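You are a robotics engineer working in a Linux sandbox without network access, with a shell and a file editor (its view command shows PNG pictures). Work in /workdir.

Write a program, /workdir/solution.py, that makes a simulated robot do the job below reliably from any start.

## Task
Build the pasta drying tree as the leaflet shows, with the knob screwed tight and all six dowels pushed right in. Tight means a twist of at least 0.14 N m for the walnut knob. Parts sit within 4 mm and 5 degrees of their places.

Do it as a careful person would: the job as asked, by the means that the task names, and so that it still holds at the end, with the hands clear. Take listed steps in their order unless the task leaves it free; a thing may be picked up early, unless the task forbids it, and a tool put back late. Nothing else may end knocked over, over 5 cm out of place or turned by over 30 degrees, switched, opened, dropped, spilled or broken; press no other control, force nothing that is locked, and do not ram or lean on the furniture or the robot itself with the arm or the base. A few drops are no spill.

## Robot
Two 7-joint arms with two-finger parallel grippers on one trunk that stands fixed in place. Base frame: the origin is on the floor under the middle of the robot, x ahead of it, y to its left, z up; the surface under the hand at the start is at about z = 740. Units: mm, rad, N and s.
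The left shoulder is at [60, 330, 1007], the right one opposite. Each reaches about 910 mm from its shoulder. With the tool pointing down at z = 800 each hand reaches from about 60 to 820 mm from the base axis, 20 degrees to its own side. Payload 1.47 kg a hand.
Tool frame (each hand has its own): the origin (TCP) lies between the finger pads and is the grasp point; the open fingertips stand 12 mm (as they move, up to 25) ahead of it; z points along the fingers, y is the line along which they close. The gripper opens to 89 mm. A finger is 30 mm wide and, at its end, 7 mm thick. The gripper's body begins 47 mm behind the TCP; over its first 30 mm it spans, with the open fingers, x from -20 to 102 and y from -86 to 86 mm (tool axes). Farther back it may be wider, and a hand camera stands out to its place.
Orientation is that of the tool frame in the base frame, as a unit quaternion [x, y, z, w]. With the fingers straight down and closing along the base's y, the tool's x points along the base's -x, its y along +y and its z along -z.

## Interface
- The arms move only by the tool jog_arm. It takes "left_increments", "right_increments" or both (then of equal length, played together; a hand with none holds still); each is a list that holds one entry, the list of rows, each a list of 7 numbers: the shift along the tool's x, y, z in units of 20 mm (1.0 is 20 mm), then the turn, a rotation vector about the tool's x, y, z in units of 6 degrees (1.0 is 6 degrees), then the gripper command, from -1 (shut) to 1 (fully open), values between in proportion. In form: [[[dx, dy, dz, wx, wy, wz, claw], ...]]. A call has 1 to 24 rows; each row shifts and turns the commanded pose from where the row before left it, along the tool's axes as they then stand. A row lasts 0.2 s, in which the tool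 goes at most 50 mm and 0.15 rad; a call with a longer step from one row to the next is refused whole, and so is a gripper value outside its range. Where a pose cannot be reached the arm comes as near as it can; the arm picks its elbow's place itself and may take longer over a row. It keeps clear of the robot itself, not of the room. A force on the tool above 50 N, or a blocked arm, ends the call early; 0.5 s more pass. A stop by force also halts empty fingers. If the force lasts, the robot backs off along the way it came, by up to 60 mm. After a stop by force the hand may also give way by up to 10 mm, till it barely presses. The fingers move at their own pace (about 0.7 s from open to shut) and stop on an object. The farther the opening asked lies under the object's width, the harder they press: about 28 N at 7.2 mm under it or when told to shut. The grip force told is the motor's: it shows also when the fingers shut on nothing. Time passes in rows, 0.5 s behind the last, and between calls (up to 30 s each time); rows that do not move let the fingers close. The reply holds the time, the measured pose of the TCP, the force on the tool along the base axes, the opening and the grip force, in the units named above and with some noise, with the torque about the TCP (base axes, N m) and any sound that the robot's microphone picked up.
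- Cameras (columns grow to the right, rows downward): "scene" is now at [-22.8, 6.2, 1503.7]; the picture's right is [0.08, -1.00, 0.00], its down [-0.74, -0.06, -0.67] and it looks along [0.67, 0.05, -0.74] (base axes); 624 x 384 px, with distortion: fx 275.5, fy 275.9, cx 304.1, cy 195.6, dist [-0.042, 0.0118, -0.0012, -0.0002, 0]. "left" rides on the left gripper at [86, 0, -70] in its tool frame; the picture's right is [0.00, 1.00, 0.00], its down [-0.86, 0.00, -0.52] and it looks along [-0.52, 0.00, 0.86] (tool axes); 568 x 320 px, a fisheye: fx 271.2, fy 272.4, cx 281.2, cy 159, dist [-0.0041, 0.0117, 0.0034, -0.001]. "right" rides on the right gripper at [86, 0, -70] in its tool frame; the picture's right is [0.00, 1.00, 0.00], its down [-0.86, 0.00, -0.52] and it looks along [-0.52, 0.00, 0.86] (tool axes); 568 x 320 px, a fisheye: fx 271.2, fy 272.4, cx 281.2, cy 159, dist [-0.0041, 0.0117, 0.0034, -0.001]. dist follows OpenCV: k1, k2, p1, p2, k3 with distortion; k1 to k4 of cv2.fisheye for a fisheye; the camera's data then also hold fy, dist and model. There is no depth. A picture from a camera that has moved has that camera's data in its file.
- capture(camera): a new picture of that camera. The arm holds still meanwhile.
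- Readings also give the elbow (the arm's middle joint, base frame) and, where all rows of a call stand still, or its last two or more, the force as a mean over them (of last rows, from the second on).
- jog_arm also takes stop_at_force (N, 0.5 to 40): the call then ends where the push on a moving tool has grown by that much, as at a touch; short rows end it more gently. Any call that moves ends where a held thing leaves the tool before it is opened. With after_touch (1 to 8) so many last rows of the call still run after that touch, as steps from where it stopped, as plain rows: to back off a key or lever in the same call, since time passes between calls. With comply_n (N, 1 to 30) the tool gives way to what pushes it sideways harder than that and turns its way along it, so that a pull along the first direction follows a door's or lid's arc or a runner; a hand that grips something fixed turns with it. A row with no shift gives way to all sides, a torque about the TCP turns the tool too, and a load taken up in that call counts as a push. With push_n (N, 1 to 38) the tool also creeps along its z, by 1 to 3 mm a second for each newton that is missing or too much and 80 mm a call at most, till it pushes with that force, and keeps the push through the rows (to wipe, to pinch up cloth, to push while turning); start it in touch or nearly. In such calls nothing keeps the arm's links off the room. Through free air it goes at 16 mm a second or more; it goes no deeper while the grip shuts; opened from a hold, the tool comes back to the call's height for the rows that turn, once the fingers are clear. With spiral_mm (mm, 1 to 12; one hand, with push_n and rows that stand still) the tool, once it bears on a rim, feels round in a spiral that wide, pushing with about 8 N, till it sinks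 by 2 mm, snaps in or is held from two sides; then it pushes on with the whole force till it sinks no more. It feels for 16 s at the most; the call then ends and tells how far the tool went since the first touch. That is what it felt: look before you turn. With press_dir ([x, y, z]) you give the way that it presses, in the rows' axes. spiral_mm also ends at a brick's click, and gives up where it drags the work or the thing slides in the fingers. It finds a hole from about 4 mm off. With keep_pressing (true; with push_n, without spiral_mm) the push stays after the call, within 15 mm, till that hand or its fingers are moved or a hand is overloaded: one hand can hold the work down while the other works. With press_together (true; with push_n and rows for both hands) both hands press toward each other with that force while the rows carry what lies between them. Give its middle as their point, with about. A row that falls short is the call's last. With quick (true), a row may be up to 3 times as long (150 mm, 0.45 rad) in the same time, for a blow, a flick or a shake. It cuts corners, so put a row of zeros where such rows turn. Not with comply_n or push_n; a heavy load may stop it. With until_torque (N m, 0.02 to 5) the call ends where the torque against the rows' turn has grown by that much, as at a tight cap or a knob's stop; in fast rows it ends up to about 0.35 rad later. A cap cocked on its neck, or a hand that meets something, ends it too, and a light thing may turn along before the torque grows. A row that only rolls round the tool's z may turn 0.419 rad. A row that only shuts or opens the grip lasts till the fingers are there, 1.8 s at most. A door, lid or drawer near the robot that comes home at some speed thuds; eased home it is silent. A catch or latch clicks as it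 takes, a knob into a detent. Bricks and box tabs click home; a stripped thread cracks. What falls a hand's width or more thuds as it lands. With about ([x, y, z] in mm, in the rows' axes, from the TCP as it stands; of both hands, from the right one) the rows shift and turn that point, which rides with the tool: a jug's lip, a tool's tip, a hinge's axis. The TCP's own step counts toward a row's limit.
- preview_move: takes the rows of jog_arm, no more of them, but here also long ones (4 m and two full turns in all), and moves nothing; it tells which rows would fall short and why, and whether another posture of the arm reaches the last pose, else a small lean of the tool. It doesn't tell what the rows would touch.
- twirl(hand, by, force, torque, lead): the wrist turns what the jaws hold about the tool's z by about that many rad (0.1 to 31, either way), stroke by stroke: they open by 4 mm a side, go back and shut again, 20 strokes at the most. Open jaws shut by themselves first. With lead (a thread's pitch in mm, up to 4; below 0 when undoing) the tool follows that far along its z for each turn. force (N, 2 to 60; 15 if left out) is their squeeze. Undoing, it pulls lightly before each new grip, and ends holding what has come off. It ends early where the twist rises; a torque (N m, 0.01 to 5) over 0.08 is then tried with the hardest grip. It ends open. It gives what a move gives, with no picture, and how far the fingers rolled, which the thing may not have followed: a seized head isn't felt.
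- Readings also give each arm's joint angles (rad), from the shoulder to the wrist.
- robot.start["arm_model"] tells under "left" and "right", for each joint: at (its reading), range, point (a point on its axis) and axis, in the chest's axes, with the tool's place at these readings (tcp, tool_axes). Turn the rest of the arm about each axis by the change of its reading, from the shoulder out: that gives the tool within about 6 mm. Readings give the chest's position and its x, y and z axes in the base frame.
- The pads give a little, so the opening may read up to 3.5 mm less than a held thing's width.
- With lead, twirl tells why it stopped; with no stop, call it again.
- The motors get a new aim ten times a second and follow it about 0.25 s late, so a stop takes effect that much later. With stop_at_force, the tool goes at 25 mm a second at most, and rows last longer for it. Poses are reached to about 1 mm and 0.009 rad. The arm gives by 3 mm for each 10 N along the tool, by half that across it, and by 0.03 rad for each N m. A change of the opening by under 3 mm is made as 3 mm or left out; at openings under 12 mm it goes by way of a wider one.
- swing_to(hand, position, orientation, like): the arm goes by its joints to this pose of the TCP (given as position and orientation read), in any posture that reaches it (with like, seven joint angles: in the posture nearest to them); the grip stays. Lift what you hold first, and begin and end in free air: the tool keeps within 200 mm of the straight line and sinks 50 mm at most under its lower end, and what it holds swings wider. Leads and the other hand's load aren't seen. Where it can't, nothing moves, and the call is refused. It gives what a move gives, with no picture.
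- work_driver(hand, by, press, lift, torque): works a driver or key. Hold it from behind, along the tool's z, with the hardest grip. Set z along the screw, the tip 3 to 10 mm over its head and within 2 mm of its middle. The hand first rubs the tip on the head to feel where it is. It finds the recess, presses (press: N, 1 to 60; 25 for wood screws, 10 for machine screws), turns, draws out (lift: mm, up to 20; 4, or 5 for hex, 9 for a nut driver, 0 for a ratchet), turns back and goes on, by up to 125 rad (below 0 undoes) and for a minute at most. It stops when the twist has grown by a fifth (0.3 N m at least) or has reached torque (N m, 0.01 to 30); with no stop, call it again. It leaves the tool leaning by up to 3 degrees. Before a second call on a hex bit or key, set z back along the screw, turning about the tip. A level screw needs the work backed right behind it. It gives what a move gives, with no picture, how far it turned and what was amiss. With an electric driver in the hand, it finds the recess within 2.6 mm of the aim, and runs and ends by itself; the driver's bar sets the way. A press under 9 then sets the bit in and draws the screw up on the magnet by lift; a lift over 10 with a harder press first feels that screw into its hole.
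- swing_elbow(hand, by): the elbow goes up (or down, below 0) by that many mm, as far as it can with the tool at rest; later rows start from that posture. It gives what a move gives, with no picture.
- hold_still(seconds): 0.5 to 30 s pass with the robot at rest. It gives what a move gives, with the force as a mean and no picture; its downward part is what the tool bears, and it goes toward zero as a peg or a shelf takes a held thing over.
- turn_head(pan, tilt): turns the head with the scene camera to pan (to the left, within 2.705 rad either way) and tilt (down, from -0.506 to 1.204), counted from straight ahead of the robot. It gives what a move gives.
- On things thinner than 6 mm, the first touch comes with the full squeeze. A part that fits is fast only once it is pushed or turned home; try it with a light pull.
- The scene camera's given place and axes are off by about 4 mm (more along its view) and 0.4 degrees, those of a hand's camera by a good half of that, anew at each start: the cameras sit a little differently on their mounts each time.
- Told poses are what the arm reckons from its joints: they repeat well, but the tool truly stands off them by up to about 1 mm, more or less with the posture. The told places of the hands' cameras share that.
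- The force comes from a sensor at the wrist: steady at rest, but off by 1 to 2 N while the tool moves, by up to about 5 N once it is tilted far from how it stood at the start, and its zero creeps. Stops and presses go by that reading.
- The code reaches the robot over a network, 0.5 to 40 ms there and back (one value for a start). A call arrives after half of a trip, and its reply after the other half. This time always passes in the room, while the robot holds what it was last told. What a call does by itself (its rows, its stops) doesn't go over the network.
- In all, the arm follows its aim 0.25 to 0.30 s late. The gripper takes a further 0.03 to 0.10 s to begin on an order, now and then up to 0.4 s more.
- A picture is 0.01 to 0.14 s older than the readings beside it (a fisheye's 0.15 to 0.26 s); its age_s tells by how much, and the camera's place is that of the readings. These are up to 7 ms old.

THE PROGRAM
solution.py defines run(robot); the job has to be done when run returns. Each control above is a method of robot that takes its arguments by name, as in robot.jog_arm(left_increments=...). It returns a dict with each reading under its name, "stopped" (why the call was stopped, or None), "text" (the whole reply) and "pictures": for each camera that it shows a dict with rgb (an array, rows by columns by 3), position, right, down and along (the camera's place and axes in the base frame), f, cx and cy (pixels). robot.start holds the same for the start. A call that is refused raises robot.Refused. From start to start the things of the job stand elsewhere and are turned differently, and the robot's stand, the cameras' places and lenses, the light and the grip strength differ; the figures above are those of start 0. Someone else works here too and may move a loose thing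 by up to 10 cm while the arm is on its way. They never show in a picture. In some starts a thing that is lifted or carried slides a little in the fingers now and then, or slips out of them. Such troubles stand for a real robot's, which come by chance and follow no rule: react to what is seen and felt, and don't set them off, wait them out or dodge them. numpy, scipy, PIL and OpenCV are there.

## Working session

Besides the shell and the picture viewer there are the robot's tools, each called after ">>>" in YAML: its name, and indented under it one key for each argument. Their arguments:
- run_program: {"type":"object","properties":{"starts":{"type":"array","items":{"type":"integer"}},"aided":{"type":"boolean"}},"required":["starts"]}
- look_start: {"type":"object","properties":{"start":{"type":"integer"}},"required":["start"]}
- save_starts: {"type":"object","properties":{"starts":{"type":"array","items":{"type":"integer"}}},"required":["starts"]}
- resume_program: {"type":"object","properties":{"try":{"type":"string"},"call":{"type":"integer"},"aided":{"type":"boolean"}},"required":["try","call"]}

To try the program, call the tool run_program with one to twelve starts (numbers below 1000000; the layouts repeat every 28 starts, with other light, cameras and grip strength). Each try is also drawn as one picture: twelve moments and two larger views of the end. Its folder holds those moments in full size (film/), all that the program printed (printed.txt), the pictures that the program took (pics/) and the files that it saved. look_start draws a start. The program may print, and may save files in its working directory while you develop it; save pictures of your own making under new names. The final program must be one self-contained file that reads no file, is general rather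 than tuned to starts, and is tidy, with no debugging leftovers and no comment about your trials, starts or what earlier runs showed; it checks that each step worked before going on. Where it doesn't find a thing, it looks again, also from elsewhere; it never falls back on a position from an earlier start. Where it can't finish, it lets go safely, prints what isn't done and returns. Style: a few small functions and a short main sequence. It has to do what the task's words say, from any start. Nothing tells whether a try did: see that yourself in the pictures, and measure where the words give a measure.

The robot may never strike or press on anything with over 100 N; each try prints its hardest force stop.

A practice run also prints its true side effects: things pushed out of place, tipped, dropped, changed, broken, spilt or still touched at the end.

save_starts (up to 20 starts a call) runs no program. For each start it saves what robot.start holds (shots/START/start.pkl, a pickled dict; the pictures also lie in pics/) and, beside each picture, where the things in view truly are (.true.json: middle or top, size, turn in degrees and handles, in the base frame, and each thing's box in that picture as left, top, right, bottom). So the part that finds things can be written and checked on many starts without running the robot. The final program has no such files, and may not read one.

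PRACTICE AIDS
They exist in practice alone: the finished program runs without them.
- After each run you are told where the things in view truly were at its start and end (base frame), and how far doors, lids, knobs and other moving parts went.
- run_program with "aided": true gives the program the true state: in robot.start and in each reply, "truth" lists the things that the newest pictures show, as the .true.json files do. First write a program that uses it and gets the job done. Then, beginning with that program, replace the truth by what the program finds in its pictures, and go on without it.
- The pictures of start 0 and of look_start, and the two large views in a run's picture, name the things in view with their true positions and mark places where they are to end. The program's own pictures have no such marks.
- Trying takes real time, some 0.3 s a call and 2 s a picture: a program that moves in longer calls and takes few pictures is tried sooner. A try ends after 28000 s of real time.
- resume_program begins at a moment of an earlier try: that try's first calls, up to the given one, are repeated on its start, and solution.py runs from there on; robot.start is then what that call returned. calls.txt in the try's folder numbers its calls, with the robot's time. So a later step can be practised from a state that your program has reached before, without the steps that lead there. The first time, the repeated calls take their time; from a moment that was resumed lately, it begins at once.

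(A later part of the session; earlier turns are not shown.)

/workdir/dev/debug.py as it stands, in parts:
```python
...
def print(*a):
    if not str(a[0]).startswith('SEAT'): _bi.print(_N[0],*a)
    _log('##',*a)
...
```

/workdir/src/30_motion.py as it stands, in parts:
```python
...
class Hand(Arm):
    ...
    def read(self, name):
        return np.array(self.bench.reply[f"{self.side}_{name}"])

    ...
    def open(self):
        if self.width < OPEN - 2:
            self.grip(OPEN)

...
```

```bash
cd /workdir; cat src/60_steps.py; cat dev/debug.py; cat dev/e7.py; cat dev/lg dev/lt
```

```text
# ---------------------------------------------------------------- the steps

# For each part: what it sits on, how high, how deep it goes on, and from where its seat is seen.
SEATS = {"post": ("foot", SOCKET_TOP - SOCKET_DEPTH, SOCKET_DEPTH, (-70, 125, 40)),
         "hub": ("post", POST_SHOULDER, POST_LENGTH - POST_SHOULDER, (-105, 30, 5)),
         "knob": ("hub", HUB_HEIGHT, 10, (-62, 0, 45))}


def hold_over(hand, name):
    """Brings the held part just over its seat, lined up by the hand's camera. Gives the seat's pose."""
    bench, (below, height, depth, viewpoint) = hand.bench, SEATS[name]
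    tool = lambda seat, up: bench.parts[below] @ pose(up * Z) @ seat @ inv(hand.grasp)
    for _ in range(4):
        seats = [pose(height * Z, turn * Z) for turn in range(0, 360, 30 if name == "knob" else 60)] * 2
        plans = []
        for i, seat in enumerate(seats):
            T = tool(seat, 0)
            aside = np.multiply(viewpoint, (1, 1 if i < len(seats) / 2 else -1, 1))
            plans.append([moved(T, carry(frame((0, 0, 0), Z, T[:3, 0] + T[:3, 2]), aside)), tool(seat, depth + 20), T])
        seat = seats[hand.travel(plans, spare=bench.built)]
        view, believed = hand.look(), bench.parts[below]
        check_load(hand, [view])
        if not bench.find(below, view):
            raise Trouble(f"the {below} is not where it was")
        if change(below, believed, bench.parts[below]) < 12:
            break
    hand.go(moved(hand.tool, max(0, tool(seat, depth + 20)[2, 3] - hand.tool[2, 3]) * Z))
    hand.go(tool(seat, depth + 20))
    check_load(hand, [hand.look()])
    hand.go(tool(seat, depth + 4), step=8, exact=True)
    return bench.parts[below] @ seat


def push_on(bench, name):
    """Fits the post into the foot, or the hub onto the post."""
    hand = bench.right
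    take(hand, name)
    for _ in range(3):
        seat = hold_over(hand, name)
        over = hand.tool
        press(hand, -Z, 20, spiral_mm=4)
        bench.call("hold_still", seconds=0.6)
        print("SEAT", name, (inv(seat) @ hand.tool @ hand.grasp)[:3, 3], turn_of(inv(seat) @ hand.tool @ hand.grasp))
        if (inv(seat) @ hand.tool @ hand.grasp)[2, 3] < 2.5:
            let_go(hand)
            return bench.build(name, seat)
        hand.go(moved(hand.tool, (over[2, 3] + 15 - hand.tool[2, 3]) * Z), step=8)
    raise Trouble(f"the {name} does not go home")


def way_to_work(bench):
    """The shift that takes the tree to where the right hand can work on it from above."""
    spots = np.linspace((500, -190, TABLE), (700, -190, TABLE), 41)
    return (spots[np.argmax(bench.inside(spots) > FOOT_RADIUS + 30)] - bench.parts["foot"][:3, 3]) * (1, 1, 0)


def slide_tree(hand, most):
    """Slides the tree towards its work place, the post held low down with a finger behind it."""
    bench, post = hand.bench, hand.bench.parts["post"]
    way = unit(way_to_work(bench)) * min(np.linalg.norm(way_to_work(bench)), most)
    ends = [(post @ G, moved(post, way) @ pose(turn=turn * Z) @ G) for turn in (0, 20, -20, 40, -40)
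            for G in (leaning(70 * Z, towards, 72) for towards in range(30, 390, 60))]
    hand.open()
    start, end = ends[hand.travel([[a @ pose(-90 * Z), a, b, b @ pose(-90 * Z)] for a, b in ends], spare=bench.built,
                                  costs=[abs(a[:3, 2] @ unit(way)) + abs(b[:3, 2] @ unit(way)) for a, b in ends])]
    if not bench.find("foot", hand.look()):
        raise Trouble("the tree is not where it was")
    if change("post", post, bench.parts["post"]) > 20:
        return
    if not (hand.go(bench.parts["post"] @ inv(post) @ start, exact=True, stop_at_force=7) and 22 < hand.grip(0) < 31):
        raise Trouble("the fingers missed the post")
    hand.go(end, step=8)
    bench.move("post", end @ inv(start) @ post)
    hand.open()
    hand.go(hand.tool @ pose(-90 * Z))
    if not bench.find("foot", hand.look()):
        raise Trouble("the tree has not come along")


def screw_knob(bench):
    """Takes the knob, moves the tree within reach, sets the knob on the stud and turns it tight."""
    hand = bench.right
    if apart(bench.parts["foot"][:3, 3], bench.left.shoulder) > 870 and not hand.load:
        slide_tree(hand, 100)
    take(hand, "knob")
    for _ in range(3):
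        if np.linalg.norm(way_to_work(bench)) > 25:
            hover(hand)
            slide_tree(bench.left, 400)
    bench.left.park()
    seat = hold_over(hand, "knob")
    height = lambda: (inv(seat) @ hand.tool @ hand.grasp)[2, 3]
    press(hand, -Z, 6)
    print("SEAT knob", (inv(seat) @ hand.tool @ hand.grasp)[:3, 3])
    if height() > 8:
        press(hand, -Z, 8, spiral_mm=3)
    if height() > 8:
        hand.go(moved(hand.tool, 30 * Z))
        raise Trouble("the knob does not find the stud")
    for _ in range(8):
        reply = bench.call("twirl", hand="right", by=10, force=15, torque=0.22, lead=1.0)
        print("SEAT knob", (inv(seat) @ hand.tool @ hand.grasp)[:3, 3])
        if reply["stopped"]:
            break
        hand.claw = 2 * hand.width / OPEN - 1
        hand.go(leaning((*seat[:2, 3], hand.tool[2, 3]), heading(hand.tool[:3, 0]), 0))
    if "torque" not in (reply["stopped"] or "") or height() > 2.5:
        bench.call("twirl", hand="right", by=-31, force=25, lead=-1.0)
        hand.grip(0)
        hand.go(moved(hand.tool, 30 * Z), stop_at_force=8)
        raise Trouble("the knob does not run down its thread")
    let_go(hand)
    bench.build("knob", seat)


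def hold_hub(bench, headings, turn=0):
    """Takes the hub by its top edge, the camera at one of these headings, with room for a turn."""
    hand, hub = bench.right, bench.parts["hub"]
    grips = [leaning((HUB_HEIGHT + 6) * Z, towards, 0) for towards in headings]
    hand.open()
    grip = grips[hand.travel([[hub @ G @ pose(-50 * Z), hub @ G, hub @ pose(turn=turn * Z) @ G] for G in grips],
                             spare=bench.built)]
    if not bench.find("hub", hand.look()):
        raise Trouble("the hub is not where it was")
    grip = bench.parts["hub"] @ grip
    if not (hand.go(grip @ pose(-10 * Z), exact=True, stop_at_force=6)
            and hand.go(grip, stop_at_force=6) and 76 < hand.grip(0) < 83):
        raise Trouble("the fingers missed the hub")


def release_hub(bench):
    bench.right.grip(OPEN)
    bench.right.go(moved(bench.right.tool, 50 * Z))


def turn_tree(bench, face):
    """Turns the tree on the table till a hole faces the left arm; any hole may be the first."""
    hand, hub = bench.right, bench.parts["hub"]
    angle = wrap(heading(bench.left.shoulder - hub[:3, 3]) - 20 - heading(hub[:3, 0]) - 60 * face)
    if bench.built[-1] == "knob":
        bench.parts["hub"] = hub @ pose(turn=(angle - wrap(angle, 60)) * Z)
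        angle = wrap(angle, 60)
    if abs(angle) > 10:
        slack = 7 * np.sign(angle)
        hold_hub(bench, range(30, 390, 60), angle + slack)
        start = hand.tool
        hand.go(start @ pose(turn=-(angle + slack) * Z), step=12)
        hand.jog([(0, 0, 0, 0, 0, slack / 2)] * 2 + STILL * 2)
        bench.move("hub", hand.tool @ inv(start) @ bench.parts["hub"])
        release_hub(bench)


def look_at_hub(hand):
    """A hand's view with its camera pose trimmed so that the hub shows where it is believed to be."""
    view, hub = hand.look(), hand.bench.parts["hub"]
    T, share = fit_part("hub", hub, [hand.bench.cleared(view, "hub")], view.camera, (1.5, 1.5, 1.5, 0.3, 0.3, 0.3))
    if share > 0.5:
        view.camera = hub @ inv(T) @ view.camera
    return view


def squeeze(bench, way, force, travel):
    """Pushes the left hand along a line, up to a force or a travel, and eases off again.

    The right hand leans against the push, so that the tree stays upright and the dowel cannot jam."""
    left, right = bench.left, bench.right
    start, steady, zero = left.tool, right.tool, left.read("wrist_force")
    for aim in (force, 0):
        for _ in range(30):
            gone = (left.tool - start)[:3, 3] @ way
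            more = aim - (zero - left.read("wrist_force")) @ way
            print("SEAT", round(gone, 1), round(aim - more, 1), (left.read("wrist_force") - zero + (aim - more) * way), (right.tool - steady)[:3, 3], right.width)
            if np.sign(aim - 1) * more < 2 or (aim and gone > travel):
                break
            give = ARM_GIVE * np.clip(more, -20, 8) * way
            bench.go_both(moved(start, gone * way + give), moved(steady, -give))
    bench.go_both(moved(left.tool, (steady - right.tool)[:3, 3]), steady)


def start_dowel(bench, face):
    """Lines the held dowel up with a hole, by both hands' cameras, and pushes it in as far as the grip can."""
    hand, mouth, steady = bench.left, bench.parts["hub"] @ hole_mouth(face), bench.right.tool
    tool = lambda roll, out: mouth @ pose(out * Z, roll * Z) @ inv(hand.grasp)
    depth = lambda: -(inv(bench.right.tool @ inv(steady) @ mouth) @ hand.tool @ hand.grasp)[2, 3]
    rolls = [roll for roll in range(0, 360, 10) if abs(tool(roll, 0)[2, 1]) < 0.3 and tool(roll, 0)[2, 2] < -0.4]
    roll = rolls[hand.travel([[tool(roll, out) for out in (50, 8, -HOLE_DEPTH)] for roll in rolls], spare=bench.built,
                             costs=[abs(tool(roll, 0)[2, 1]) for roll in rolls])]
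    check_load(hand, [hand.look()])
    for _ in range(3):
        for out in (20, 7):
            hand.go(tool(roll, out), stop_at_force=5)
            check_load(hand, [look_at_hub(hand), look_at_hub(bench.right)])
        hand.go(tool(roll, 3), exact=True, stop_at_force=4)
        if not hand.go(tool(roll, -6), stop_at_force=4):
            press(hand, -mouth[:3, 2], 8, spiral_mm=3)
            press(hand, -mouth[:3, 2], 1, rows=12)
        print("SEAT started", round(depth(), 1))
        if depth() > 4:
            squeeze(bench, -mouth[:3, 2], 30, HOLE_DEPTH + 1 - depth())
            return let_go(hand)
    hand.go(tool(roll, 40))
    raise Trouble("the dowel does not find its hole")


def see_dowel(bench, face):
    """Looks down on a dowel in the hub with the left camera and gives its pose."""
    hand, mouth = bench.left, bench.parts["hub"] @ hole_mouth(face)
    hand.open()
    hand.travel([[mouth @ pose((-up, 0, out), 180 * Y) @ pose(turn=-35 * Y)] for up in (90, 110) for out in (150, 170)])
    view = look_at_hub(hand)
    view.hide(carry(bench.parts["hub"], SHAPES["hub"][0][0]))
    T, share = max((fit_part("dowel", mouth @ pose(turn=droop * Y) @ pose(-depth * Z), [view], mouth, (0.3, 0.3, 10, 2, 1, 0.1), "any")
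                    for depth, droop in ((HOLE_DEPTH, 1), (18, 2), (10, 4))), key=lambda result: result[1])
    print("SEAT seen", -(inv(mouth) @ T)[2, 3].round(1), turn_of(inv(mouth) @ T), round(share, 2))
    if share < 0.4:
        bench.parts["dowel"] = bench.parts.pop(bench.built.pop())
        raise Trouble("the dowel is not in its hole")
    return T


def push_home(bench, face):
    """Pushes on a dowel's end with the tips of the shut fingers. Gives how deep it then sits."""
    hand, mouth, dowel = bench.left, bench.parts["hub"] @ hole_mouth(face), see_dowel(bench, face)
    ends = [dowel @ pose((DOWEL_LENGTH + fingertip(0)) * Z, roll * Z) @ pose(turn=180 * Y) for roll in (0, 30, -30)]
    hand.grip(0)
    end = ends[hand.travel([[G @ pose(-30 * Z), G @ pose(20 * Z)] for G in ends], spare=bench.built, costs=(0, 1, 1))]
    hand.go(end @ pose(-7 * Z), exact=True, stop_at_force=3)
    squeeze(bench, end[:3, 2], 38, 35)
    depth = DOWEL_LENGTH + fingertip(0) - np.linalg.norm((hand.tool - mouth)[:3, 3])
    hand.go(end @ pose(-30 * Z))
    print("SEAT felt", round(depth, 1))
    return depth


def fit_dowel(bench, face):
    name, rest = f"dowel {face}", bench.parts["rest"]
    turn_tree(bench, face)
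    if name not in bench.built:
        if "dowel" not in bench.parts:
            across = rest[:3, 1] * np.sign(rest[0, 1])
            bench.parts["dowel"] = resting("dowel", rest[:3, 3] + (40 * face - 100) * across, heading(rest[:3, 0]))[0]
        bring_within_reach(bench.left, "dowel")
        hold_hub(bench, (60 * face + 30, 60 * face - 30))
        take(bench.left, "dowel")
        start_dowel(bench, face)
        del bench.parts["dowel"]
        bench.build(name, bench.parts["hub"] @ hole_mouth(face) @ pose(-HOLE_DEPTH * Z))
        release_hub(bench)
    hold_hub(bench, (60 * face + 90, 60 * face - 90))
    if not any(push_home(bench, face) > HOLE_DEPTH - 4 for _ in range(2)):
        raise Trouble("the dowel does not go home")
    release_hub(bench)


def free_hands(bench):
    """Draws back each hand that carries nothing."""
    for hand in bench.hands:
        if not hand.load:
            let_go(hand)


def clear_away(bench):
    """Lays down whatever is still held and takes both arms out of the way."""
    for hand in bench.hands:
        if hand.load:
            put_down(hand)
        hand.park()


def insist(bench, step, *arguments):
    """Does a step; after a setback it looks over the table and tries again. False if it keeps failing."""
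    for attempt in range(6):
        try:
            if attempt:
                bench.survey()
            step(bench, *arguments)
            return True
        except (Trouble, bench.robot.Refused) as trouble:
            print(f"Setback: {trouble}")
            with suppress(Trouble, bench.robot.Refused):
                free_hands(bench)
    return False


def run(robot):
    bench = Bench(robot)
    if (insist(bench, Bench.survey) and insist(bench, push_on, "post")
            and insist(bench, push_on, "hub") and insist(bench, screw_knob)):
        missing = [f"dowel {face + 1}" for face in range(6) if not insist(bench, fit_dowel, face)]
    else:
        missing = [name for name in ("post", "hub", "knob", "dowels") if name not in bench.built]
    insist(bench, clear_away)
    print("Not done: " + ", ".join(missing) if missing else "The drying tree is built.")


# ======================================================== development wrapper
import pickle as _pk, sys as _sys, traceback as _tb, builtins as _bi
np.set_printoptions(precision=1,suppress=True,linewidth=200)
_LOG=[]; _OUT=open('log.txt','w'); _N=[0]; _TRUTH=[None]; _PICS=[]; _PT=[0]
def _log(*a): _bi.print(_N[0],*a,file=_OUT); _OUT.flush()
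_T0=__import__('time').process_time
def print(*a):
    if not str(a[0]).startswith('SEAT'): _bi.print(_N[0],*a)
    _log('##',*a)
def _where():
    f=_sys._getframe(2); names=[]
    while f and len(names)<5:
        n=f.f_code.co_name
        if not n.startswith(('_','<')) and n not in('call','jog','fit_part','fitted','run','insist'): names.append(n)
        if n=='run': break
        f=f.f_back
    return '<'.join(names)
_BENCH=[]; _HELD={}; _DROPS=[]
class _Robot:
    def __init__(s,r): s.r=r; s.start=r.start; s.Refused=r.Refused
    def __getattr__(s,name):
        def f(**k):
            if _BENCH and name in('jog_arm','swing_to'):
                for h in _BENCH[0].hands:
                    _HELD[h.side]=_HELD.get(h.side,0)+1 if h.load else 0
                    plan=[d for d in _DROPS if d[0]==h.load]
                    if plan and _HELD[h.side]==1 and plan[0][1]==0: _DROPS.remove(plan[0]); _HELD[h.side]=1000
                    elif plan and _HELD[h.side]==plan[0][1]:
                        _DROPS.remove(plan[0])
                        for claw in (2*(h.width+8)/89-1,-1):
                            _N[0]+=1; r=s.r.jog_arm(**{h.side+'_increments':[[[0,0,0,0,0,0,min(1,claw)]]*4]})
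                        _log('## INJECTED DROP',h.load,_where(),h.tool[:3,3]); _bi.print(_N[0],'INJECTED DROP',h.load,h.tool[:3,3].round())
                        return r
            _N[0]+=1; w0=__import__('time').time()
            try: r=getattr(s.r,name)(**k)
            except s.r.Refused as e: _log(name,_where(),'REFUSED',e); raise
            if name=='capture':
                for p in r['pictures'].values(): p['call']=_N[0]
                _TRUTH[0]=r.get('truth'); _PT[0]+=__import__('time').time()-w0
                if r.get('truth'): _log('   truth',k['camera'],'; '.join(f"{t['name'].split()[-1]} {t['centre']} {t['yaw']:.0f}/{t['tilt']}" for t in r['truth'] if 'leaflet' not in t['name']).replace('.0',''))
                return r
            side=k.get('hand') or ('left' if 'left_increments' in k else 'right' if 'right_increments' in k else f.__globals__.get('_SIDE','right'))
            f.__globals__['_SIDE']=side
            opt={a:(np.round(b,2).tolist() if a=='press_dir' else b) for a,b in k.items() if 'increments' not in a and a not in('hand','position','orientation','like','seconds')}
            std=('clock','left_','right_','chest ','head pan')
            extra=' | '.join(l for l in r['text'].split('\n') if l.strip() and not l.startswith(std) and 'joints allow a turn' not in l)
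            _log(f"t{r['clock']:.0f}/{__import__('time').time()-w0:.1f}",name,side[0],_where(),opt or '',np.array(r[side+'_position']),'F',np.array(r[side+'_wrist_force']),'M',r[side+'_moment'],'w',r[side+'_gripper_width'],('STOP '+str(r['stopped'])) if r['stopped'] else '',extra[:400])
            return r
        return f
_fit_part=fit_part
def fit_part(name,T,views,about,leeway,*a,**k):
    R,share=_fit_part(name,T,views,about,leeway,*a,**k)
    d=inv(about)@R@inv(T)@about
    _log('   FIT',len(_LOG),name,_where(),f'share {share:.2f}','mid',middle(name,R),'moved',d[:3,3],turn_of(d))
    for v in views:
        if not any(v.lens is p for p in _PICS): _PICS.append(v.lens)
    _LOG.append(dict(name=name,T0=T,T=R,share=share,about=about,leeway=leeway,call=_N[0],where=_where(),truth=_TRUTH[0],views=[(v.lens,v.camera,np.packbits(v.clear)) for v in views]))
    return R,share
_insist=insist; _STEP=[0]; _STATES={}
def _state(bench):
    d={k:v for k,v in vars(bench).items() if k not in('robot','reply','left','right','hands')}
    return _pk.dumps((d,[{k:v for k,v in vars(h).items() if k!='bench'} for h in(bench.left,bench.right)]))
def insist(bench,step,*a,**k):
    i=_STEP[0]; _STEP[0]+=1; _BENCH[:]=[bench]
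    if i==1 and '_DROP_PLAN' in globals(): _DROPS.extend(_DROP_PLAN(bench))
    if _RESUME:
        if i<_RESUME[0]: return True
        if i==_RESUME[0]:
            d,hs=_pk.loads(_RESUME[2]); vars(bench).update(d)
            for h,v in zip((bench.left,bench.right),hs): vars(h).update(v)
    _STATES[i]=(i,_N[0],_state(bench)); _pk.dump(_STATES,open('states.pkl','wb'))
    _log('== STEP',i,step.__name__,'cpu%.0f pic%.0f'%(_T0(),_PT[0]),*[x for x in a if isinstance(x,(str,int))])
    return _insist(bench,step,*a,**k)
_run=run
def run(robot):
    if _RESUME:
        _N[0]=_RESUME[1]; robot.start={**_pk.loads(_RESUME[3]),**robot.start}
    try: _run(_Robot(robot))
    except Exception: print(_tb.format_exc()[-500:])
    finally: _pk.dump(_LOG,open('fits.pkl','wb'))

def _DROP_PLAN(b):
    key=int(b.parts['foot'][0,3]//1000*0+np.argmin([apart(b.parts['foot'][:3,3],p) for p in ((627,-56),(598,57),(688,64),(674,-326),(827,-46),(435,24))]))
    return [[('knob',2),('dowel',2),('dowel',0),('dowel',4)],
            [('knob',3),('knob',0),('dowel',3),('dowel',5)],
            [('post',3),('knob',6),('dowel',6),('dowel',3)],
            [('hub',3),('knob',2),('knob',2),('dowel',4)],
            [('hub',4),('dowel',7),('dowel',3)],
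            [('post',4),('knob',8),('dowel',9),('dowel',4)]][key]
#!/bin/sh
# dev/lg RUN [from] [to]
awk -v a=${2:-0} -v b=${3:-99999} '($1+0>=a && $1+0<=b) || $1 !~ /^[0-9]+$/' /workdir/runs/$1/log.txt | grep -v "swing_to.* w [0-9.]* *$" | grep -v "hold_still . \(grip\|travel\)" | grep -v "${SKIP:-   truth}" | cut -c1-${W:-250}
#!/bin/sh
# dev/lt RUN from to : log with short truth lines (only things above z 770 or moved kinds)
SKIP=${SKIP:-zzzz} W=600 /workdir/dev/lg "$@" | sed -e 's/dowel \[[0-9]*, [-0-9]*, 757\] [^;]*; //g' -e 's/; rest .*//' -e 's/; board .*//' | grep -v "File\|\^\^\|jog_arm . go_both" | cut -c1-${C:-210}
```

```bash
cd /workdir; ls runs | tail -12; for r in runs/025*; do echo $r; grep -n "REFUSED" $r/log.txt | head -3 | cut -c1-250; done
```

```text
023_start132
023_start135
024_start0
024_start2
024_start3
024_start8
025_start0
025_start10
025_start17
025_start2
025_start20
025_start7
runs/025_start0
runs/025_start10
439:281 swing_to travel<start_dowel<fit_dowel REFUSED it found no way there; nothing moved
runs/025_start17
295:130 swing_to travel<hold_over<push_on REFUSED it found no way there; nothing moved
314:144 swing_to travel<hold_over<push_on REFUSED it found no way there; nothing moved
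333:158 swing_to travel<hold_over<push_on REFUSED it found no way there; nothing moved
runs/025_start2
runs/025_start20
247:160 swing_to travel<hold_over<push_on REFUSED it found no way there; nothing moved
655:398 swing_to travel<park<screw_knob REFUSED it found no way there; nothing moved
659:401 swing_to travel<park<survey REFUSED it found no way there; nothing moved
runs/025_start7
```

```bash
cd /workdir; r=$(ls runs | grep "^025.*start0$"); C=230 dev/lt $r 0 60
```

```text
0 == STEP 0 survey cpu0 pic0
11 t15/0.9 turn_head r survey {'pan': 0, 'tilt': 0.85} [ 329.8 -620.1 1080. ] F [ 0.5 -0.3 -0.4] M [0.03, 0.05, -0.01] w 88.8  
12    truth scene foot [598, 57, 772] -100/0; post [647, -217, 753] 102/90; hub [780, -83, 758] 51/0; knob [734, -250, 758] -46/0
12 ## SEAT sighting foot 0.93 [597.5  55.  740. ] 0.0
12 ## SEAT sighting rest 0.96 [667.5 332.5 740. ] 86.0
12 ## SEAT sighting post 0.94 [ 645.  -207.5  740. ] 102.0
12 ## SEAT sighting hub 0.85 [782.5 -82.5 740. ] 0.0
12 ## SEAT sighting knob 0.85 [ 737.5 -247.5  740. ] 0.0
12 == STEP 1 push_on cpu3 pic1 post
16    truth right foot [598, 57, 772] -100/0; post [647, -217, 753] 102/90; hub [780, -83, 758] 51/0; knob [734, -250, 758] -46/0
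16    FIT 0 post find<pick_up<take<push_on share 0.99 mid [ 647.6 -218.1  753. ] moved [  2.6 -10.6   0. ] [-0.  -0.   0.4]
19    truth right foot [598, 57, 772] -100/0; post [647, -217, 753] 102/90; hub [780, -83, 758] 51/0; knob [734, -250, 758] -46/0
19    FIT 1 post find<pick_up<take<push_on share 0.99 mid [ 647.6 -217.6  753.1] moved [0.  0.5 0.1] [ 0.   0.  -0.1]
20 t26/1.5 jog_arm r grip<pick_up<take<push_on  [ 638.3 -176.5  867.7] F [ 0.2  0.4 -0.2] M [-0.06, 0.02, 0.01] w 50.0  
21 t28/1.3 jog_arm r go<pick_up<take<push_on  [ 636.6 -167.3  809.3] F [-0.2  0.5  0.1] M [-0.07, -0.02, 0.0] w 50.0  
22 t30/2.3 jog_arm r go<pick_up<take<push_on {'stop_at_force': 7} [ 635.5 -160.5  767.7] F [0.2 0.  0.2] M [0.0, 0.04, 0.01] w 50.0  
23    truth right foot [598, 57, 772] -100/0; post [647, -217, 753] 102/90; hub [780, -83, 758] 51/0; knob [734, -250, 758] -46/0
23    FIT 2 post find<pick_up<take<push_on share 0.99 mid [ 647.7 -218.1  752.9] moved [ 0.1 -0.5 -0.2] [-0. -0.  0.]
24 t32/1.9 jog_arm r grip<pick_up<take<push_on  [ 635.4 -160.6  768.2] F [ 1.3 -0.1  2.3] M [0.02, 0.03, 0.01] w 30.0  
25 t34/2.3 jog_arm r go<pick_up<take<push_on  [ 635.1 -161.2  837.7] F [ 0.  -0.1 -1.2] M [0.07, 0.02, 0.0] w 30.0  
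26    truth right foot [598, 57, 772] -100/0; post [647, -217, 823] 30/90; hub [780, -83, 758] 51/0; knob [734, -250, 758] -46/0
26    FIT 3 post check_load<pick_up<take<push_on share 0.37 mid [ 646.9 -216.1  822.2] moved [-2.6 -0.4  0.7] [ 0.3 -0.2  0.4]
26    FIT 4 post check_load<pick_up<take<push_on share 0.52 mid [ 647.4 -218.4  822.2] moved [-0.2 -0.4  0.3] [0.2 0.1 0.3]
26    FIT 5 post check_load<pick_up<take<push_on share 0.22 mid [ 647.1 -217.1  822.2] moved [-1.6 -0.4  0.6] [  0.3 -12.    0.3]
26    FIT 6 post check_load<pick_up<take<push_on share 0.16 mid [ 648.4 -220.8  832.6] moved [ 0.7 -0.1  1.3] [-0.2 -0.8 -0.4]
26    FIT 7 post check_load<pick_up<take<push_on share 0.57 mid [ 646.7 -215.5  822.2] moved [-3.1 -0.5  0.6] [ 0.2 11.7  0.4]
26    FIT 8 post check_load<pick_up<take<push_on share 0.52 mid [ 647.4 -218.6  822.2] moved [-0.  -0.4  0.3] [ 0.2 12.1  0.3]
26    FIT 9 post check_load<pick_up<take<push_on share 0.61 mid [ 646.3 -213.3  822.2] moved [-5.3 -0.4 -7.6] [ 0.3 -0.2  0.4]
26    FIT 10 post check_load<pick_up<take<push_on share 0.48 mid [ 646.7 -215.4  822.2] moved [-3.3 -0.3 -7.8] [0.3 0.1 0.3]
31    truth right foot [598, 57, 772] -100/0; post [670, -69, 966] 60/0; hub [780, -83, 758] 51/0; knob [734, -250, 758] -46/0
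31    FIT 11 post check_load<hold_over<push_on share 0.99 mid [670.5 -68.  965.6] moved [ 3.3  0.1 -0.7] [-0.1  0.2 -0.1]
31    FIT 12 post check_load<hold_over<push_on share 0.96 mid [670.5 -68.  965.1] moved [ 2.9  0.1 -0.5] [-0.   0.3 -0.1]
31    FIT 13 foot find<hold_over<push_on share 0.68 mid [599.6  56.6 771.9] moved [ 2.1  1.6 -0.1] [-0.  -0.  11.5]
31    FIT 14 foot find<hold_over<push_on share 0.68 mid [599.6  56.7 771.9] moved [ 4.6 -3.3 -0.1] [-0.  -0.  11.6]
31    FIT 15 foot find<hold_over<push_on share 0.92 mid [599.5  56.8 771.9] moved [ 4.5 -3.2 -0.1] [-0.  -0.   0.8]
37    truth right foot [598, 57, 772] -100/0; post [489, 148, 962] 30/0; hub [780, -83, 758] 51/0; knob [734, -250, 758] -46/0
37    FIT 16 post check_load<hold_over<push_on share 0.75 mid [489.5 149.2 959.2] moved [-2.6 -0.5  0.1] [ 0.2 -0.3 -0.1]
37    FIT 17 post check_load<hold_over<push_on share 0.73 mid [489.5 149.1 959.6] moved [-2.2 -0.5 -0. ] [ 0.2 -0.3 -0.1]
37    FIT 18 foot find<hold_over<push_on share 1.00 mid [599.   57.2 772. ] moved [-0.5  0.4  0.1] [-0.   0.  -0.5]
38 t49/1.7 jog_arm r go<hold_over<push_on  [475.4 143.4 927.5] F [ 0.7 -0.1 -1. ] M [-0.01, 0.08, 0.05] w 29.6  
39 t52/2.8 jog_arm r go<hold_over<push_on  [584.5  51.7 928. ] F [ 0.5 -0.4 -1.1] M [0.0, 0.06, 0.08] w 29.6  
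40    truth right foot [598, 57, 772] -100/0; post [598, 56, 984] 29/0; hub [780, -83, 758] 51/0; knob [734, -250, 758] -46/0
40    FIT 19 post check_load<hold_over<push_on share 0.69 mid [598.4  57.5 982.1] moved [0.  0.1 0. ] [-0.   0.  -0.1]
40    FIT 20 post check_load<hold_over<push_on share 0.76 mid [598.4  57.5 980.6] moved [-1.5 -0.   0.4] [0.  0.1 0. ]
41 t53/1.6 jog_arm r go<hold_over<push_on  [584.7  51.3 913.2] F [ 0.7 -0.3 -1.1] M [0.0, 0.08, 0.08] w 29.6  
42 t71/25.2 jog_arm r press<push_on {'push_n': 20, 'press_dir': [-0.97, -0.0, 0.26], 'spiral_mm': 4} [584.7  54.1 901.4] F [-1.9 -5.4  8.8] M [-0.35, 0.14, 0.03] w 25.9  the right tool went since the first touch: [-0.3, 1.8, -0.6]
43 t72/2.0 hold_still r push_on  [584.7  54.1 901.4] F [-1.7 -5.4  8.6] M [-0.34, 0.13, 0.03] w 25.9  
43 ## SEAT post [-1.3 -1.2 32.1] [ 0.4  0.4 -2.1]
44 t74/2.5 jog_arm r go<push_on  [584.3  57.3 922.3] F [ 0.7 -0.6 -0.9] M [0.01, 0.08, 0.1] w 25.9  
47    truth right foot [598, 57, 772] -100/0; post [493, 151, 968] 50/2; hub [780, -83, 758] 51/0; knob [734, -250, 758] -46/0
47    FIT 21 post check_load<hold_over<push_on share 0.59 mid [494.2 151.8 959.5] moved [-1.2  0.7  3.3] [-0.2 -1.9 -0.1]
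47    FIT 22 post check_load<hold_over<push_on share 0.70 mid [494.3 151.8 958.8] moved [-1.9  0.7  3.6] [-0.2 -1.9 -0.1]
47    FIT 23 foot find<hold_over<push_on share 0.99 mid [598.7  57.5 772.1] moved [-0.3  0.3  0.1] [ 0.  -0.  -0.4]
48 t78/1.8 jog_arm r go<hold_over<push_on  [476.9 145.1 932.3] F [ 0.6 -0.2 -0.7] M [-0.02, 0.13, 0.06] w 25.9  
49 t80/3.4 jog_arm r go<hold_over<push_on  [581.8  51.2 931.8] F [ 0.8 -0.1 -1.3] M [-0.01, 0.06, 0.05] w 25.9  
50    truth right foot [598, 57, 772] -100/0; post [597, 56, 991] 50/0; hub [780, -83, 758] 51/0; knob [734, -250, 758] -46/0
50    FIT 24 post check_load<hold_over<push_on share 0.52 mid [598.9  57.2 982.4] moved [0.6 0.  0.1] [-0.   0.2 -0. ]
50    FIT 25 post check_load<hold_over<push_on share 0.39 mid [598.6  57.1 975.9] moved [-5.6  0.1  0.2] [-0.1 -1.  -0.1]
50    FIT 26 post check_load<hold_over<push_on share 0.54 mid [598.9  57.3 982.1] moved [0.3 0.  0.3] [ -0.  -11.8   0. ]
50    FIT 27 post check_load<hold_over<push_on share 0.23 mid [595.   55.5 985.6] moved [ 2.6 -0.1  5.5] [ 0.2 -0.8  0.4]
50    FIT 28 post check_load<hold_over<push_on share 0.54 mid [598.9  57.2 983.1] moved [ 1.3  0.  -0.2] [-0.  12.1 -0. ]
50    FIT 29 post check_load<hold_over<push_on share 0.42 mid [598.8  57.2 981.4] moved [-0.4  0.  -0. ] [-0.  11.9 -0. ]
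50    FIT 30 post check_load<hold_over<push_on share 0.53 mid [599.   57.3 980.5] moved [-1.3  0.  -8.2] [0.  0.3 0. ]
50    FIT 31 post check_load<hold_over<push_on share 0.40 mid [598.9  57.2 979.4] moved [-2.3  0.  -8.4] [-0.  0. -0.]
50    FIT 32 post check_load<hold_over<push_on share 0.54 mid [599.   57.3 978.7] moved [-1.2  0.  -7.5] [ -0.  -11.5   0. ]
50    FIT 33 post check_load<hold_over<push_on share 0.21 mid [597.5  56.5 982.3] moved [-0.1  0.   1.1] [0.1 0.6 0.3]
50    FIT 34 post check_load<hold_over<push_on share 0.53 mid [598.9  57.3 982.4] moved [-1.3  0.  -8.7] [-0.  12.2 -0. ]
50    FIT 35 post check_load<hold_over<push_on share 0.45 mid [598.6  57.1 976. ] moved [-7.3  0.1 -8.7] [-0.1 11.  -0.1]
50    FIT 36 post check_load<hold_over<push_on share 0.52 mid [598.8  57.2 984.7] moved [2.8 0.  8.4] [-0. -0. -0.]
50    FIT 37 post check_load<hold_over<push_on share 0.12 mid [598.7  57.1 981.2] moved [-0.6  0.2  8.1] [-0.  -0.9 -0.2]
50    FIT 38 post check_load<hold_over<push_on share 0.00 mid [578.8  49.8 985.8] moved [-1.5 -0.  -3.6] [ 0.1 -2.1  0.2]
50    FIT 39 post check_load<hold_over<push_on share 0.21 mid [581.2  50.4 985. ] moved [-2.1  0.2 -3. ] [-0.  -4.3  0.2]
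50    FIT 40 post check_load<hold_over<push_on share 0.50 mid [598.8  57.2 983.3] moved [3.3 0.  8.4] [-0.  11.9 -0. ]
50    FIT 41 post check_load<hold_over<push_on share 0.91 mid [598.5  57.1 977.2] moved [-2.7  0.2  8.3] [-0.1 10.6 -0.2]
51 t82/2.7 jog_arm r go<hold_over<push_on  [582.5  52.3 920.4] F [ 0.9 -0.6 -1. ] M [0.0, 0.09, 0.13] w 25.9  
52 t100/26.0 jog_arm r press<push_on {'push_n': 20, 'press_dir': [-0.98, 0.01, 0.2], 'spiral_mm': 4} [580.2  47.9 900.3] F [4.  3.8 6.9] M [0.42, -0.27, 0.13] w 25.9  the right tool went since the first touch: [-2.2, -4.5, -1.8]
53 t102/1.7 hold_still r push_on  [580.2  48.  900.3] F [3.7 3.8 6.8] M [0.4, -0.27, 0.12] w 25.9  
53 ## SEAT post [ 1.3  1.5 24.5] [-0.8  1.3 -0. ]
54 t104/2.6 jog_arm r go<push_on  [579.2  44.6 928. ] F [ 0.5 -0.5 -1.3] M [0.01, 0.04, 0.09] w 25.9  
57    truth right foot [598, 57, 772] -100/0; post [490, 151, 976] 51/1; hub [780, -83, 758] 51/0; knob [734, -250, 758] -46/0
57    FIT 42 post check_load<hold_over<push_on share 0.38 mid [491.9 151.4 963.8] moved [1.8 0.2 1.4] [0.1 1.  0.7]
57    FIT 43 post check_load<hold_over<push_on share 0.40 mid [491.9 151.5 961.3] moved [-0.6  0.1  1.9] [0.1 1.  0.7]
57    FIT 44 post check_load<hold_over<push_on share 0.38 mid [491.9 151.4 963.6] moved [1.6 0.2 1.5] [  0.2 -10.9   0.7]
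57    FIT 45 post check_load<hold_over<push_on share 0.50 mid [486.4 150.9 961.9] moved [-1.3 -0.6 -1.5] [ 0.3 -8.7  0. ]
57    FIT 46 post check_load<hold_over<push_on share 0.36 mid [491.9 151.4 963.8] moved [1.9 0.1 1.4] [ 0.  13.   0.7]
57    FIT 47 post check_load<hold_over<push_on share 0.39 mid [491.9 151.5 961.6] moved [-0.3  0.1  1.8] [ 0.  12.9  0.7]
57    FIT 48 post check_load<hold_over<push_on share 0.31 mid [492.  151.5 962.1] moved [-0.   0.1 -7.1] [0.1 1.  0.7]
57    FIT 49 post check_load<hold_over<push_on share 0.39 mid [492.  151.5 960.2] moved [-1.8  0.1 -6.7] [0.1 1.  0.7]
57    FIT 50 post check_load<hold_over<push_on share 0.12 mid [492.  151.5 958. ] moved [-2.1  0.1 -6.2] [  0.1 -11.    0.7]
57    FIT 51 post check_load<hold_over<push_on share 0.12 mid [489.1 151.2 963.7] moved [ 0.8  0.2 -0.4] [-0.3  0.6 -0.3]
57    FIT 52 post check_load<hold_over<push_on share 0.10 mid [498.1 155.1 961.1] moved [-0.5 -0.6 -2.6] [0.3 9.9 0.1]
57    FIT 53 post check_load<hold_over<push_on share 0.50 mid [497.9 155.  960.2] moved [-1.5 -0.5 -2.6] [0.3 9.9 0.1]
57    FIT 54 post check_load<hold_over<push_on share 0.43 mid [491.9 151.4 965. ] moved [ 3.1  0.2 10.1] [0.1 1.  0.7]
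57    FIT 55 post check_load<hold_over<push_on share 0.40 mid [491.9 151.4 962.5] moved [ 0.7  0.1 10.6] [0.1 0.9 0.7]
57    FIT 56 post check_load<hold_over<push_on share 0.14 mid [473.3 145.7 965.4] moved [-1.4 -0.5 -2.2] [ 0.2 -3.1  0.3]
57    FIT 57 post check_load<hold_over<push_on share 0.22 mid [473.7 145.6 965.3] moved [-1.5 -0.3 -2. ] [ 0.2 -3.1  0.3]
57    FIT 58 post check_load<hold_over<push_on share 0.25 mid [491.9 151.4 962.7] moved [ 2.7  0.1 10.3] [ 0.1 12.9  0.7]
57    FIT 59 post check_load<hold_over<push_on share 0.39 mid [491.9 151.5 961.7] moved [ 1.8  0.2 10.6] [ 0.  12.9  0.7]
57    FIT 60 post check_load<hold_over<push_on share 0.53 mid [491.8 151.3 970.5] moved [-0.6  0.1  0. ] [0.1 1.  0.7]
57    FIT 61 post check_load<hold_over<push_on share 0.64 mid [491.9 151.3 969.1] moved [-2.   0.1  0.3] [0.1 0.9 0.7]
57    FIT 62 foot find<hold_over<push_on share 0.99 mid [598.9  57.5 772.1] moved [ 0.2 -0.   0.1] [0.  0.  0.7]
58 t108/2.1 jog_arm r go<hold_over<push_on  [474.8 146.3 929.2] F [ 0.7 -0.6 -1. ] M [0.0, 0.08, 0.12] w 25.9  
59 t110/3.2 jog_arm r go<hold_over<push_on  [581.8  51.5 929.2] F [ 0.8 -0.5 -0.9] M [-0.01, 0.1, 0.1] w 25.9  
60    truth right foot [598, 57, 772] -100/0; post [597, 57, 989] 51/0; hub [780, -83, 758] 51/0; knob [734, -250, 758] -46/0
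60    FIT 63 post check_load<hold_over<push_on share 0.42 mid [599.   57.4 982.1] moved [ 0.1  0.  -0.1] [-0.  -0.  -0.1]
60    FIT 64 post check_load<hold_over<push_on share 0.57 mid [598.7  57.3 976.1] moved [-5.5  0.  -0.4] [-0.  -1.3 -0.1]
60    FIT 65 post check_load<hold_over<push_on share 0.47 mid [599.   57.4 982.1] moved [0.1 0.  0.1] [ -0.  -11.8  -0.1]
60    FIT 66 post check_load<hold_over<push_on share 0.29 mid [594.6  54.9 985.2] moved [ 1.9 -0.1  4.3] [ 0.4 -1.8  0.8]
60    FIT 67 post check_load<hold_over<push_on share 0.41 mid [599.   57.4 982.8] moved [ 0.9 -0.  -0.4] [ 0.  11.8 -0. ]
60    FIT 68 post check_load<hold_over<push_on share 0.43 mid [599.1  57.4 980.7] moved [-1.1 -0.   0.1] [-0.  11.9 -0. ]
60    FIT 69 post check_load<hold_over<push_on share 0.41 mid [599.1  57.4 980.1] moved [-1.8 -0.  -8.5] [-0.   0.2 -0.1]
60    FIT 70 post check_load<hold_over<push_on share 0.46 mid [599.1  57.4 979. ] moved [-2.8 -0.  -8.2] [ 0.   0.1 -0. ]
60    FIT 71 post check_load<hold_over<push_on share 0.47 mid [599.1  57.4 978.9] moved [-1.1  0.  -7.7] [ -0.  -11.5  -0.1]
60    FIT 72 post check_load<hold_over<push_on share 0.28 mid [598.8  57.6 981.8] moved [ 0.  -0.3 -0.4] [ 0.2 -3.   0.1]
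60    FIT 73 post check_load<hold_over<push_on share 0.41 mid [599.1  57.4 982.1] moved [-1.7 -0.  -8.9] [ 0. 12. -0.]
60    FIT 74 post check_load<hold_over<push_on share 0.56 mid [598.8  57.3 976.4] moved [-6.9  0.  -9.2] [-0.1 10.6 -0.1]
60    FIT 75 post check_load<hold_over<push_on share 0.40 mid [599.   57.4 984.1] moved [ 2.1 -0.   8.2] [ 0.  -0.2 -0. ]
60    FIT 76 post check_load<hold_over<push_on share 0.48 mid [598.8  57.3 979.6] moved [-2.3 -0.   7.6] [-0.  -1.6 -0. ]
60    FIT 77 post check_load<hold_over<push_on share 0.00 mid [578.6  49.6 985.8] moved [-1.5  0.1 -3.4] [-0.1 -1.8 -0. ]
60    FIT 78 post check_load<hold_over<push_on share 0.02 mid [580.6  50.5 985.9] moved [-1.2 -0.2 -2.9] [ 0.1 -3.5  0.1]
60    FIT 79 post check_load<hold_over<push_on share 0.45 mid [598.9  57.4 982.7] moved [ 2.6 -0.1  8.1] [ 0.  11.6  0. ]
60    FIT 80 post check_load<hold_over<push_on share 0.81 mid [598.8  57.3 978.8] moved [-1.3  0.2  7.4] [-0.1 10.1 -0.3]
```

```bash
cd /workdir; awk '$1>=26 && $1<=39' runs/025_start0/log.txt | grep -v "FIT\|truth" | cut -c1-200; echo; for r in runs/0*; do [ -f $r/log.txt ] && python - $r <<'E'
import sys,re
r=sys.argv[1]; L=open(r+'/log.txt').read().split('\n')
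on=False; ws=[]
for l in L:
    if '== STEP 1' in l: on=True
    if '== STEP 2' in l: break
    m=re.search(r' w ([\d.]+)',l)
    if on and m and 'push_on' in l and float(m[1])<32:
        w=float(m[1])
        if not ws or abs(ws[-1][0]-w)>0.05: ws.append((w,l.split()[0],l.split()[2]))
if len(ws)>1: print(r,ws[:7])
E
done
```

```text
27 t36/2.6 swing_to r travel<hold_over<push_on  [ 775.5 -228.   875.2] F [ 0.4  0.  -1.6] M [0.04, 0.08, 0.0] w 30.0  
28 t38/1.9 swing_to r travel<hold_over<push_on  [ 799.  -162.5  947.3] F [ 0.6 -0.5 -1. ] M [0.01, 0.11, 0.08] w 30.0  
29 t40/1.9 swing_to r travel<hold_over<push_on  [662.6 -81.6 908.4] F [ 0.7  0.  -0.6] M [-0.1, 0.09, 0.09] w 30.0  
30 t41/1.4 hold_still r travel<hold_over<push_on  [662.9 -81.6 908.9] F [ 0.6 -0.1 -0.5] M [-0.1, 0.09, 0.09] w 30.0  
32 t42/1.8 swing_to r travel<hold_over<push_on  [665.6  30.8 969. ] F [ 0.5  0.3 -0.2] M [-0.12, 0.1, 0.06] w 29.6  
33 t44/1.8 swing_to r travel<hold_over<push_on  [637.5 102.8 985.8] F [ 1.  -0.6 -0.5] M [-0.07, 0.09, 0.16] w 29.6  
34 t45/1.6 swing_to r travel<hold_over<push_on  [574.1 141.9 960.4] F [ 0.7 -0.3 -0.7] M [-0.03, 0.08, 0.1] w 29.6  
35 t46/2.3 swing_to r travel<hold_over<push_on  [475.4 143.1 905.5] F [ 0.7 -0.4 -0.8] M [-0.01, 0.1, 0.09] w 29.6  
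36 t48/1.1 hold_still r travel<hold_over<push_on  [475.5 143.1 905.1] F [ 0.5 -0.4 -0.9] M [-0.01, 0.08, 0.08] w 29.6  
38 t49/1.7 jog_arm r go<hold_over<push_on  [475.4 143.4 927.5] F [ 0.7 -0.1 -1. ] M [-0.01, 0.08, 0.05] w 29.6  
39 t52/2.8 jog_arm r go<hold_over<push_on  [584.5  51.7 928. ] F [ 0.5 -0.4 -1.1] M [0.0, 0.06, 0.08] w 29.6  

runs/025_start0 [(30.0, '24', 'jog_arm'), (29.6, '32', 'swing_to'), (25.9, '42', 'jog_arm')]
runs/025_start17 [(30.0, '21', 'jog_arm'), (29.6, '26', 'swing_to'), (25.8, '37', 'jog_arm'), (0.0, '172', 'swing_to')]
runs/025_start20 [(30.0, '25', 'jog_arm'), (29.7, '38', 'jog_arm')]
runs/025_start7 [(30.0, '25', 'jog_arm'), (22.1, '42', 'swing_to')]
```

```bash
cd /workdir; ls /tmp/src_023; diff /tmp/src_023/50_handling.py src/50_handling.py | head -120; diff /tmp/src_023/30_motion.py src/30_motion.py | head -60; ls runs | sed 's/_start.*//' | uniq -c | tr '\n' ' '
```

```text
10_base.py
20_vision.py
30_motion.py
40_bench.py
50_handling.py
60_steps.py
10c10,20
< def grasps(name, T):
---
> def fingers_low(G, width):
>     """How far over the table the fingertips are at a tool pose."""
>     return carry(G, list(product((-15, 15), (-width / 2, width / 2), [fingertip(0)])))[:, 2].min() - TABLE
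> 
> 
> def slant(grasp):
>     """The tilt of the tool at which a part in this grasp stands upright."""
>     return np.degrees(np.arctan2(grasp[0, 2], -grasp[2, 2]))
> 
> 
> def grasps(bench, name):
11a22
>     T, found = bench.parts[name], []
15c26,27
<         return [(T @ leaning(28 * Z, 30 + 60 * k, tilt), abs(tilt - 50) / 20)
---
>         best = 50 if apart(bench.parts["foot"][:3, 3], bench.right.shoulder) < 780 else 70
>         return [(T @ leaning(28 * Z, 30 + 60 * k, tilt), abs(tilt - best) / 12)
18,20c30,35
<         return [(leaning(T[:3, 3] + (33 - tilt / 10) * Z, towards, tilt), 10 * tilt)
<                 for towards in range(-90, 91, 30) for tilt in (0, 35)]
<     found = []
---
>         headings = range(-180, 180, 30) if abs(T[2, 2]) > 0.9 else heading(T[:3, 2]) + np.array([0, 180])
>         for towards, tilt in product(headings, (0, 35, 58, -32)):
>             G = leaning(carry(T, 22 * Z), towards, tilt) @ pose(-11 * Z)
>             G = moved(G, max(0, 1.5 - fingers_low(G, 0)) * Z)
>             found.append((G, abs(slant(inv(G) @ T) - 5) / 3))
>         return found
23,26c38,39
<         corners = np.array(list(product((-15, 15), (-19, 19), [23.5])))
<         lowest = carry(axis @ leaning((0, 0, 0), 0, 55), corners)[:, 2].min()
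<         rise = (TABLE + (7.5 if axis[2, 3] > TABLE + 11 else 1) - lowest) / np.cos(np.radians(roll))
<         found.append((axis @ leaning(rise * Z, 0, 55), abs(roll) / 12))
---
>         rise = (7.5 if axis[2, 3] > TABLE + 11 else 1) - fingers_low(axis @ leaning((0, 0, 0), 0, 55), 38)
>         found.append((axis @ leaning(rise / np.cos(np.radians(roll)) * Z, 0, 55), abs(roll) / 12))
34a48,54
> def approaches(bench, name):
>     """The ways to pick a part up, as arguments for a hand's choose or travel."""
>     options, costs = zip(*grasps(bench, name))
>     return dict(plans=[[backed(G), G, moved(G, 70 * Z)] for G in options], costs=costs,
>                 spare=[name, "rest"], width=OPENINGS[name][0])
> 
> 
37,38c57,58
<     return max(np.linalg.norm(middle(name, after) - middle(name, before)),
<                np.linalg.norm(turn_of(inv(before) @ after)) if name != "knob" else 0)
---
>     turn = turn_of(inv(before) @ after)[:2 if name == "knob" else 3]
>     return max(np.linalg.norm(middle(name, after) - middle(name, before)), np.linalg.norm(turn))
43,45c63
<     bench, (opening, least, most) = hand.bench, OPENINGS[kind_of(name)]
<     if hand.load == name:
<         return
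---
>     bench, (opening, least, most) = hand.bench, OPENINGS[name]
47,48c65
<         believed = bench.parts[name]
<         options, costs = zip(*grasps(name, believed))
---
>         believed, ways = bench.parts[name], approaches(bench, name)
50,51c67
<         grasp = options[hand.travel([[backed(G), G, moved(G, 70 * Z)] for G in options],
<                                     spare=[name, "rest"], costs=costs, width=opening)]
---
>         planned = ways["plans"][hand.travel(**ways)][1]
57,59c73
<         shift = pose(middle(name, bench.parts[name]) - middle(name, believed))
<         height, grasp = grasp[2, 3], (shift if name == "knob" else bench.parts[name] @ inv(believed)) @ grasp
<         grasp[2, 3] = height
---
>         grasp = min((G for G, _ in grasps(bench, name)), key=lambda G: np.linalg.norm(G[:3, :3] - planned[:3, :3]))
61a76
>         hand.go(grasp, exact=True, stop_at_force=7)
63c78
<         if (hand.go(grasp, exact=True, stop_at_force=7) and bench.find(name, hand.look())
---
>         if (np.linalg.norm((hand.tool - grasp)[:3, 3]) < 2.5 and bench.find(name, hand.look())
80,84c95,102
<     name = hand.load
<     if hand.width < OPENINGS[kind_of(name)][1]:
<         raise Trouble(f"the {name} has left the fingers")
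<     T, share = max((fit_part(name, hand.tool @ hand.grasp, views, hand.tool, IN_FINGERS, channel)
<                     for channel in (None, "any")), key=lambda result: result[1])
---
>     slips = [pose((x, 0, z), turn * Y) for x, z, turn in product((0, 9, -9), (0, 9, -9), (0, 12, -12))]
>     best, share = None, 0
>     for slip in slips:
>         best, share = max([(best, share)] + [
>             fit_part(hand.load, hand.tool @ slip @ hand.grasp, views, hand.tool, IN_FINGERS, channel)
>             for channel in (None, "any")], key=lambda result: result[1])
>         if share > 0.6:
>             break
86,87c104,105
<         raise Trouble(f"the {name} has shifted in the fingers")
<     hand.grasp = inv(hand.tool) @ T
---
>         raise Trouble(f"the {hand.load} is not seen in the fingers")
>     hand.grasp = inv(hand.tool) @ best
99,100c117,120
< def put_down(hand):
<     """Lays the held part on a free spot of the table."""
---
> def hover(hand, side=None):
>     """Takes the held part to just over a free spot of the table, ready to be laid down.
> 
>     The spot lies near the given y, or else on the hand's own side."""
101a122,125
>     near = (560, (150 if hand is bench.left else -470) if side is None else side)
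>     tilts = wrap(slant(hand.grasp) + np.array([90, -90] if name in ("post", "dowel") else [0, 90, -90, 180]))
>     tilt = tilts[np.argmin(np.maximum(np.abs(tilts - 14), 52))]
>     height = TABLE - carry(leaning((0, 0, 0), 0, tilt) @ hand.grasp, np.vstack(SHAPES[name][0]))[:, 2].min()
103,107c127,130
<     plans, costs = [], []
<     for x, y, angle in product(range(440, 720, 70), range(-100, 500, 70), range(0, 360, 60)):
<         place = np.array([x, y * np.sign(hand.shoulder[1]), TABLE])
121a122,125
>     def other(self):
>         return self.bench.left if self is self.bench.right else self.bench.right
> 
>     @property
      1 003       1 004       1 005       4 006      12 007       9 008       1 009       1 010       1 011       1 012       1 013       1 014       1 015       1 016       1 017       2 018       1 019       1 020       1 021       1 022       6 023       4 024       6 025 
```

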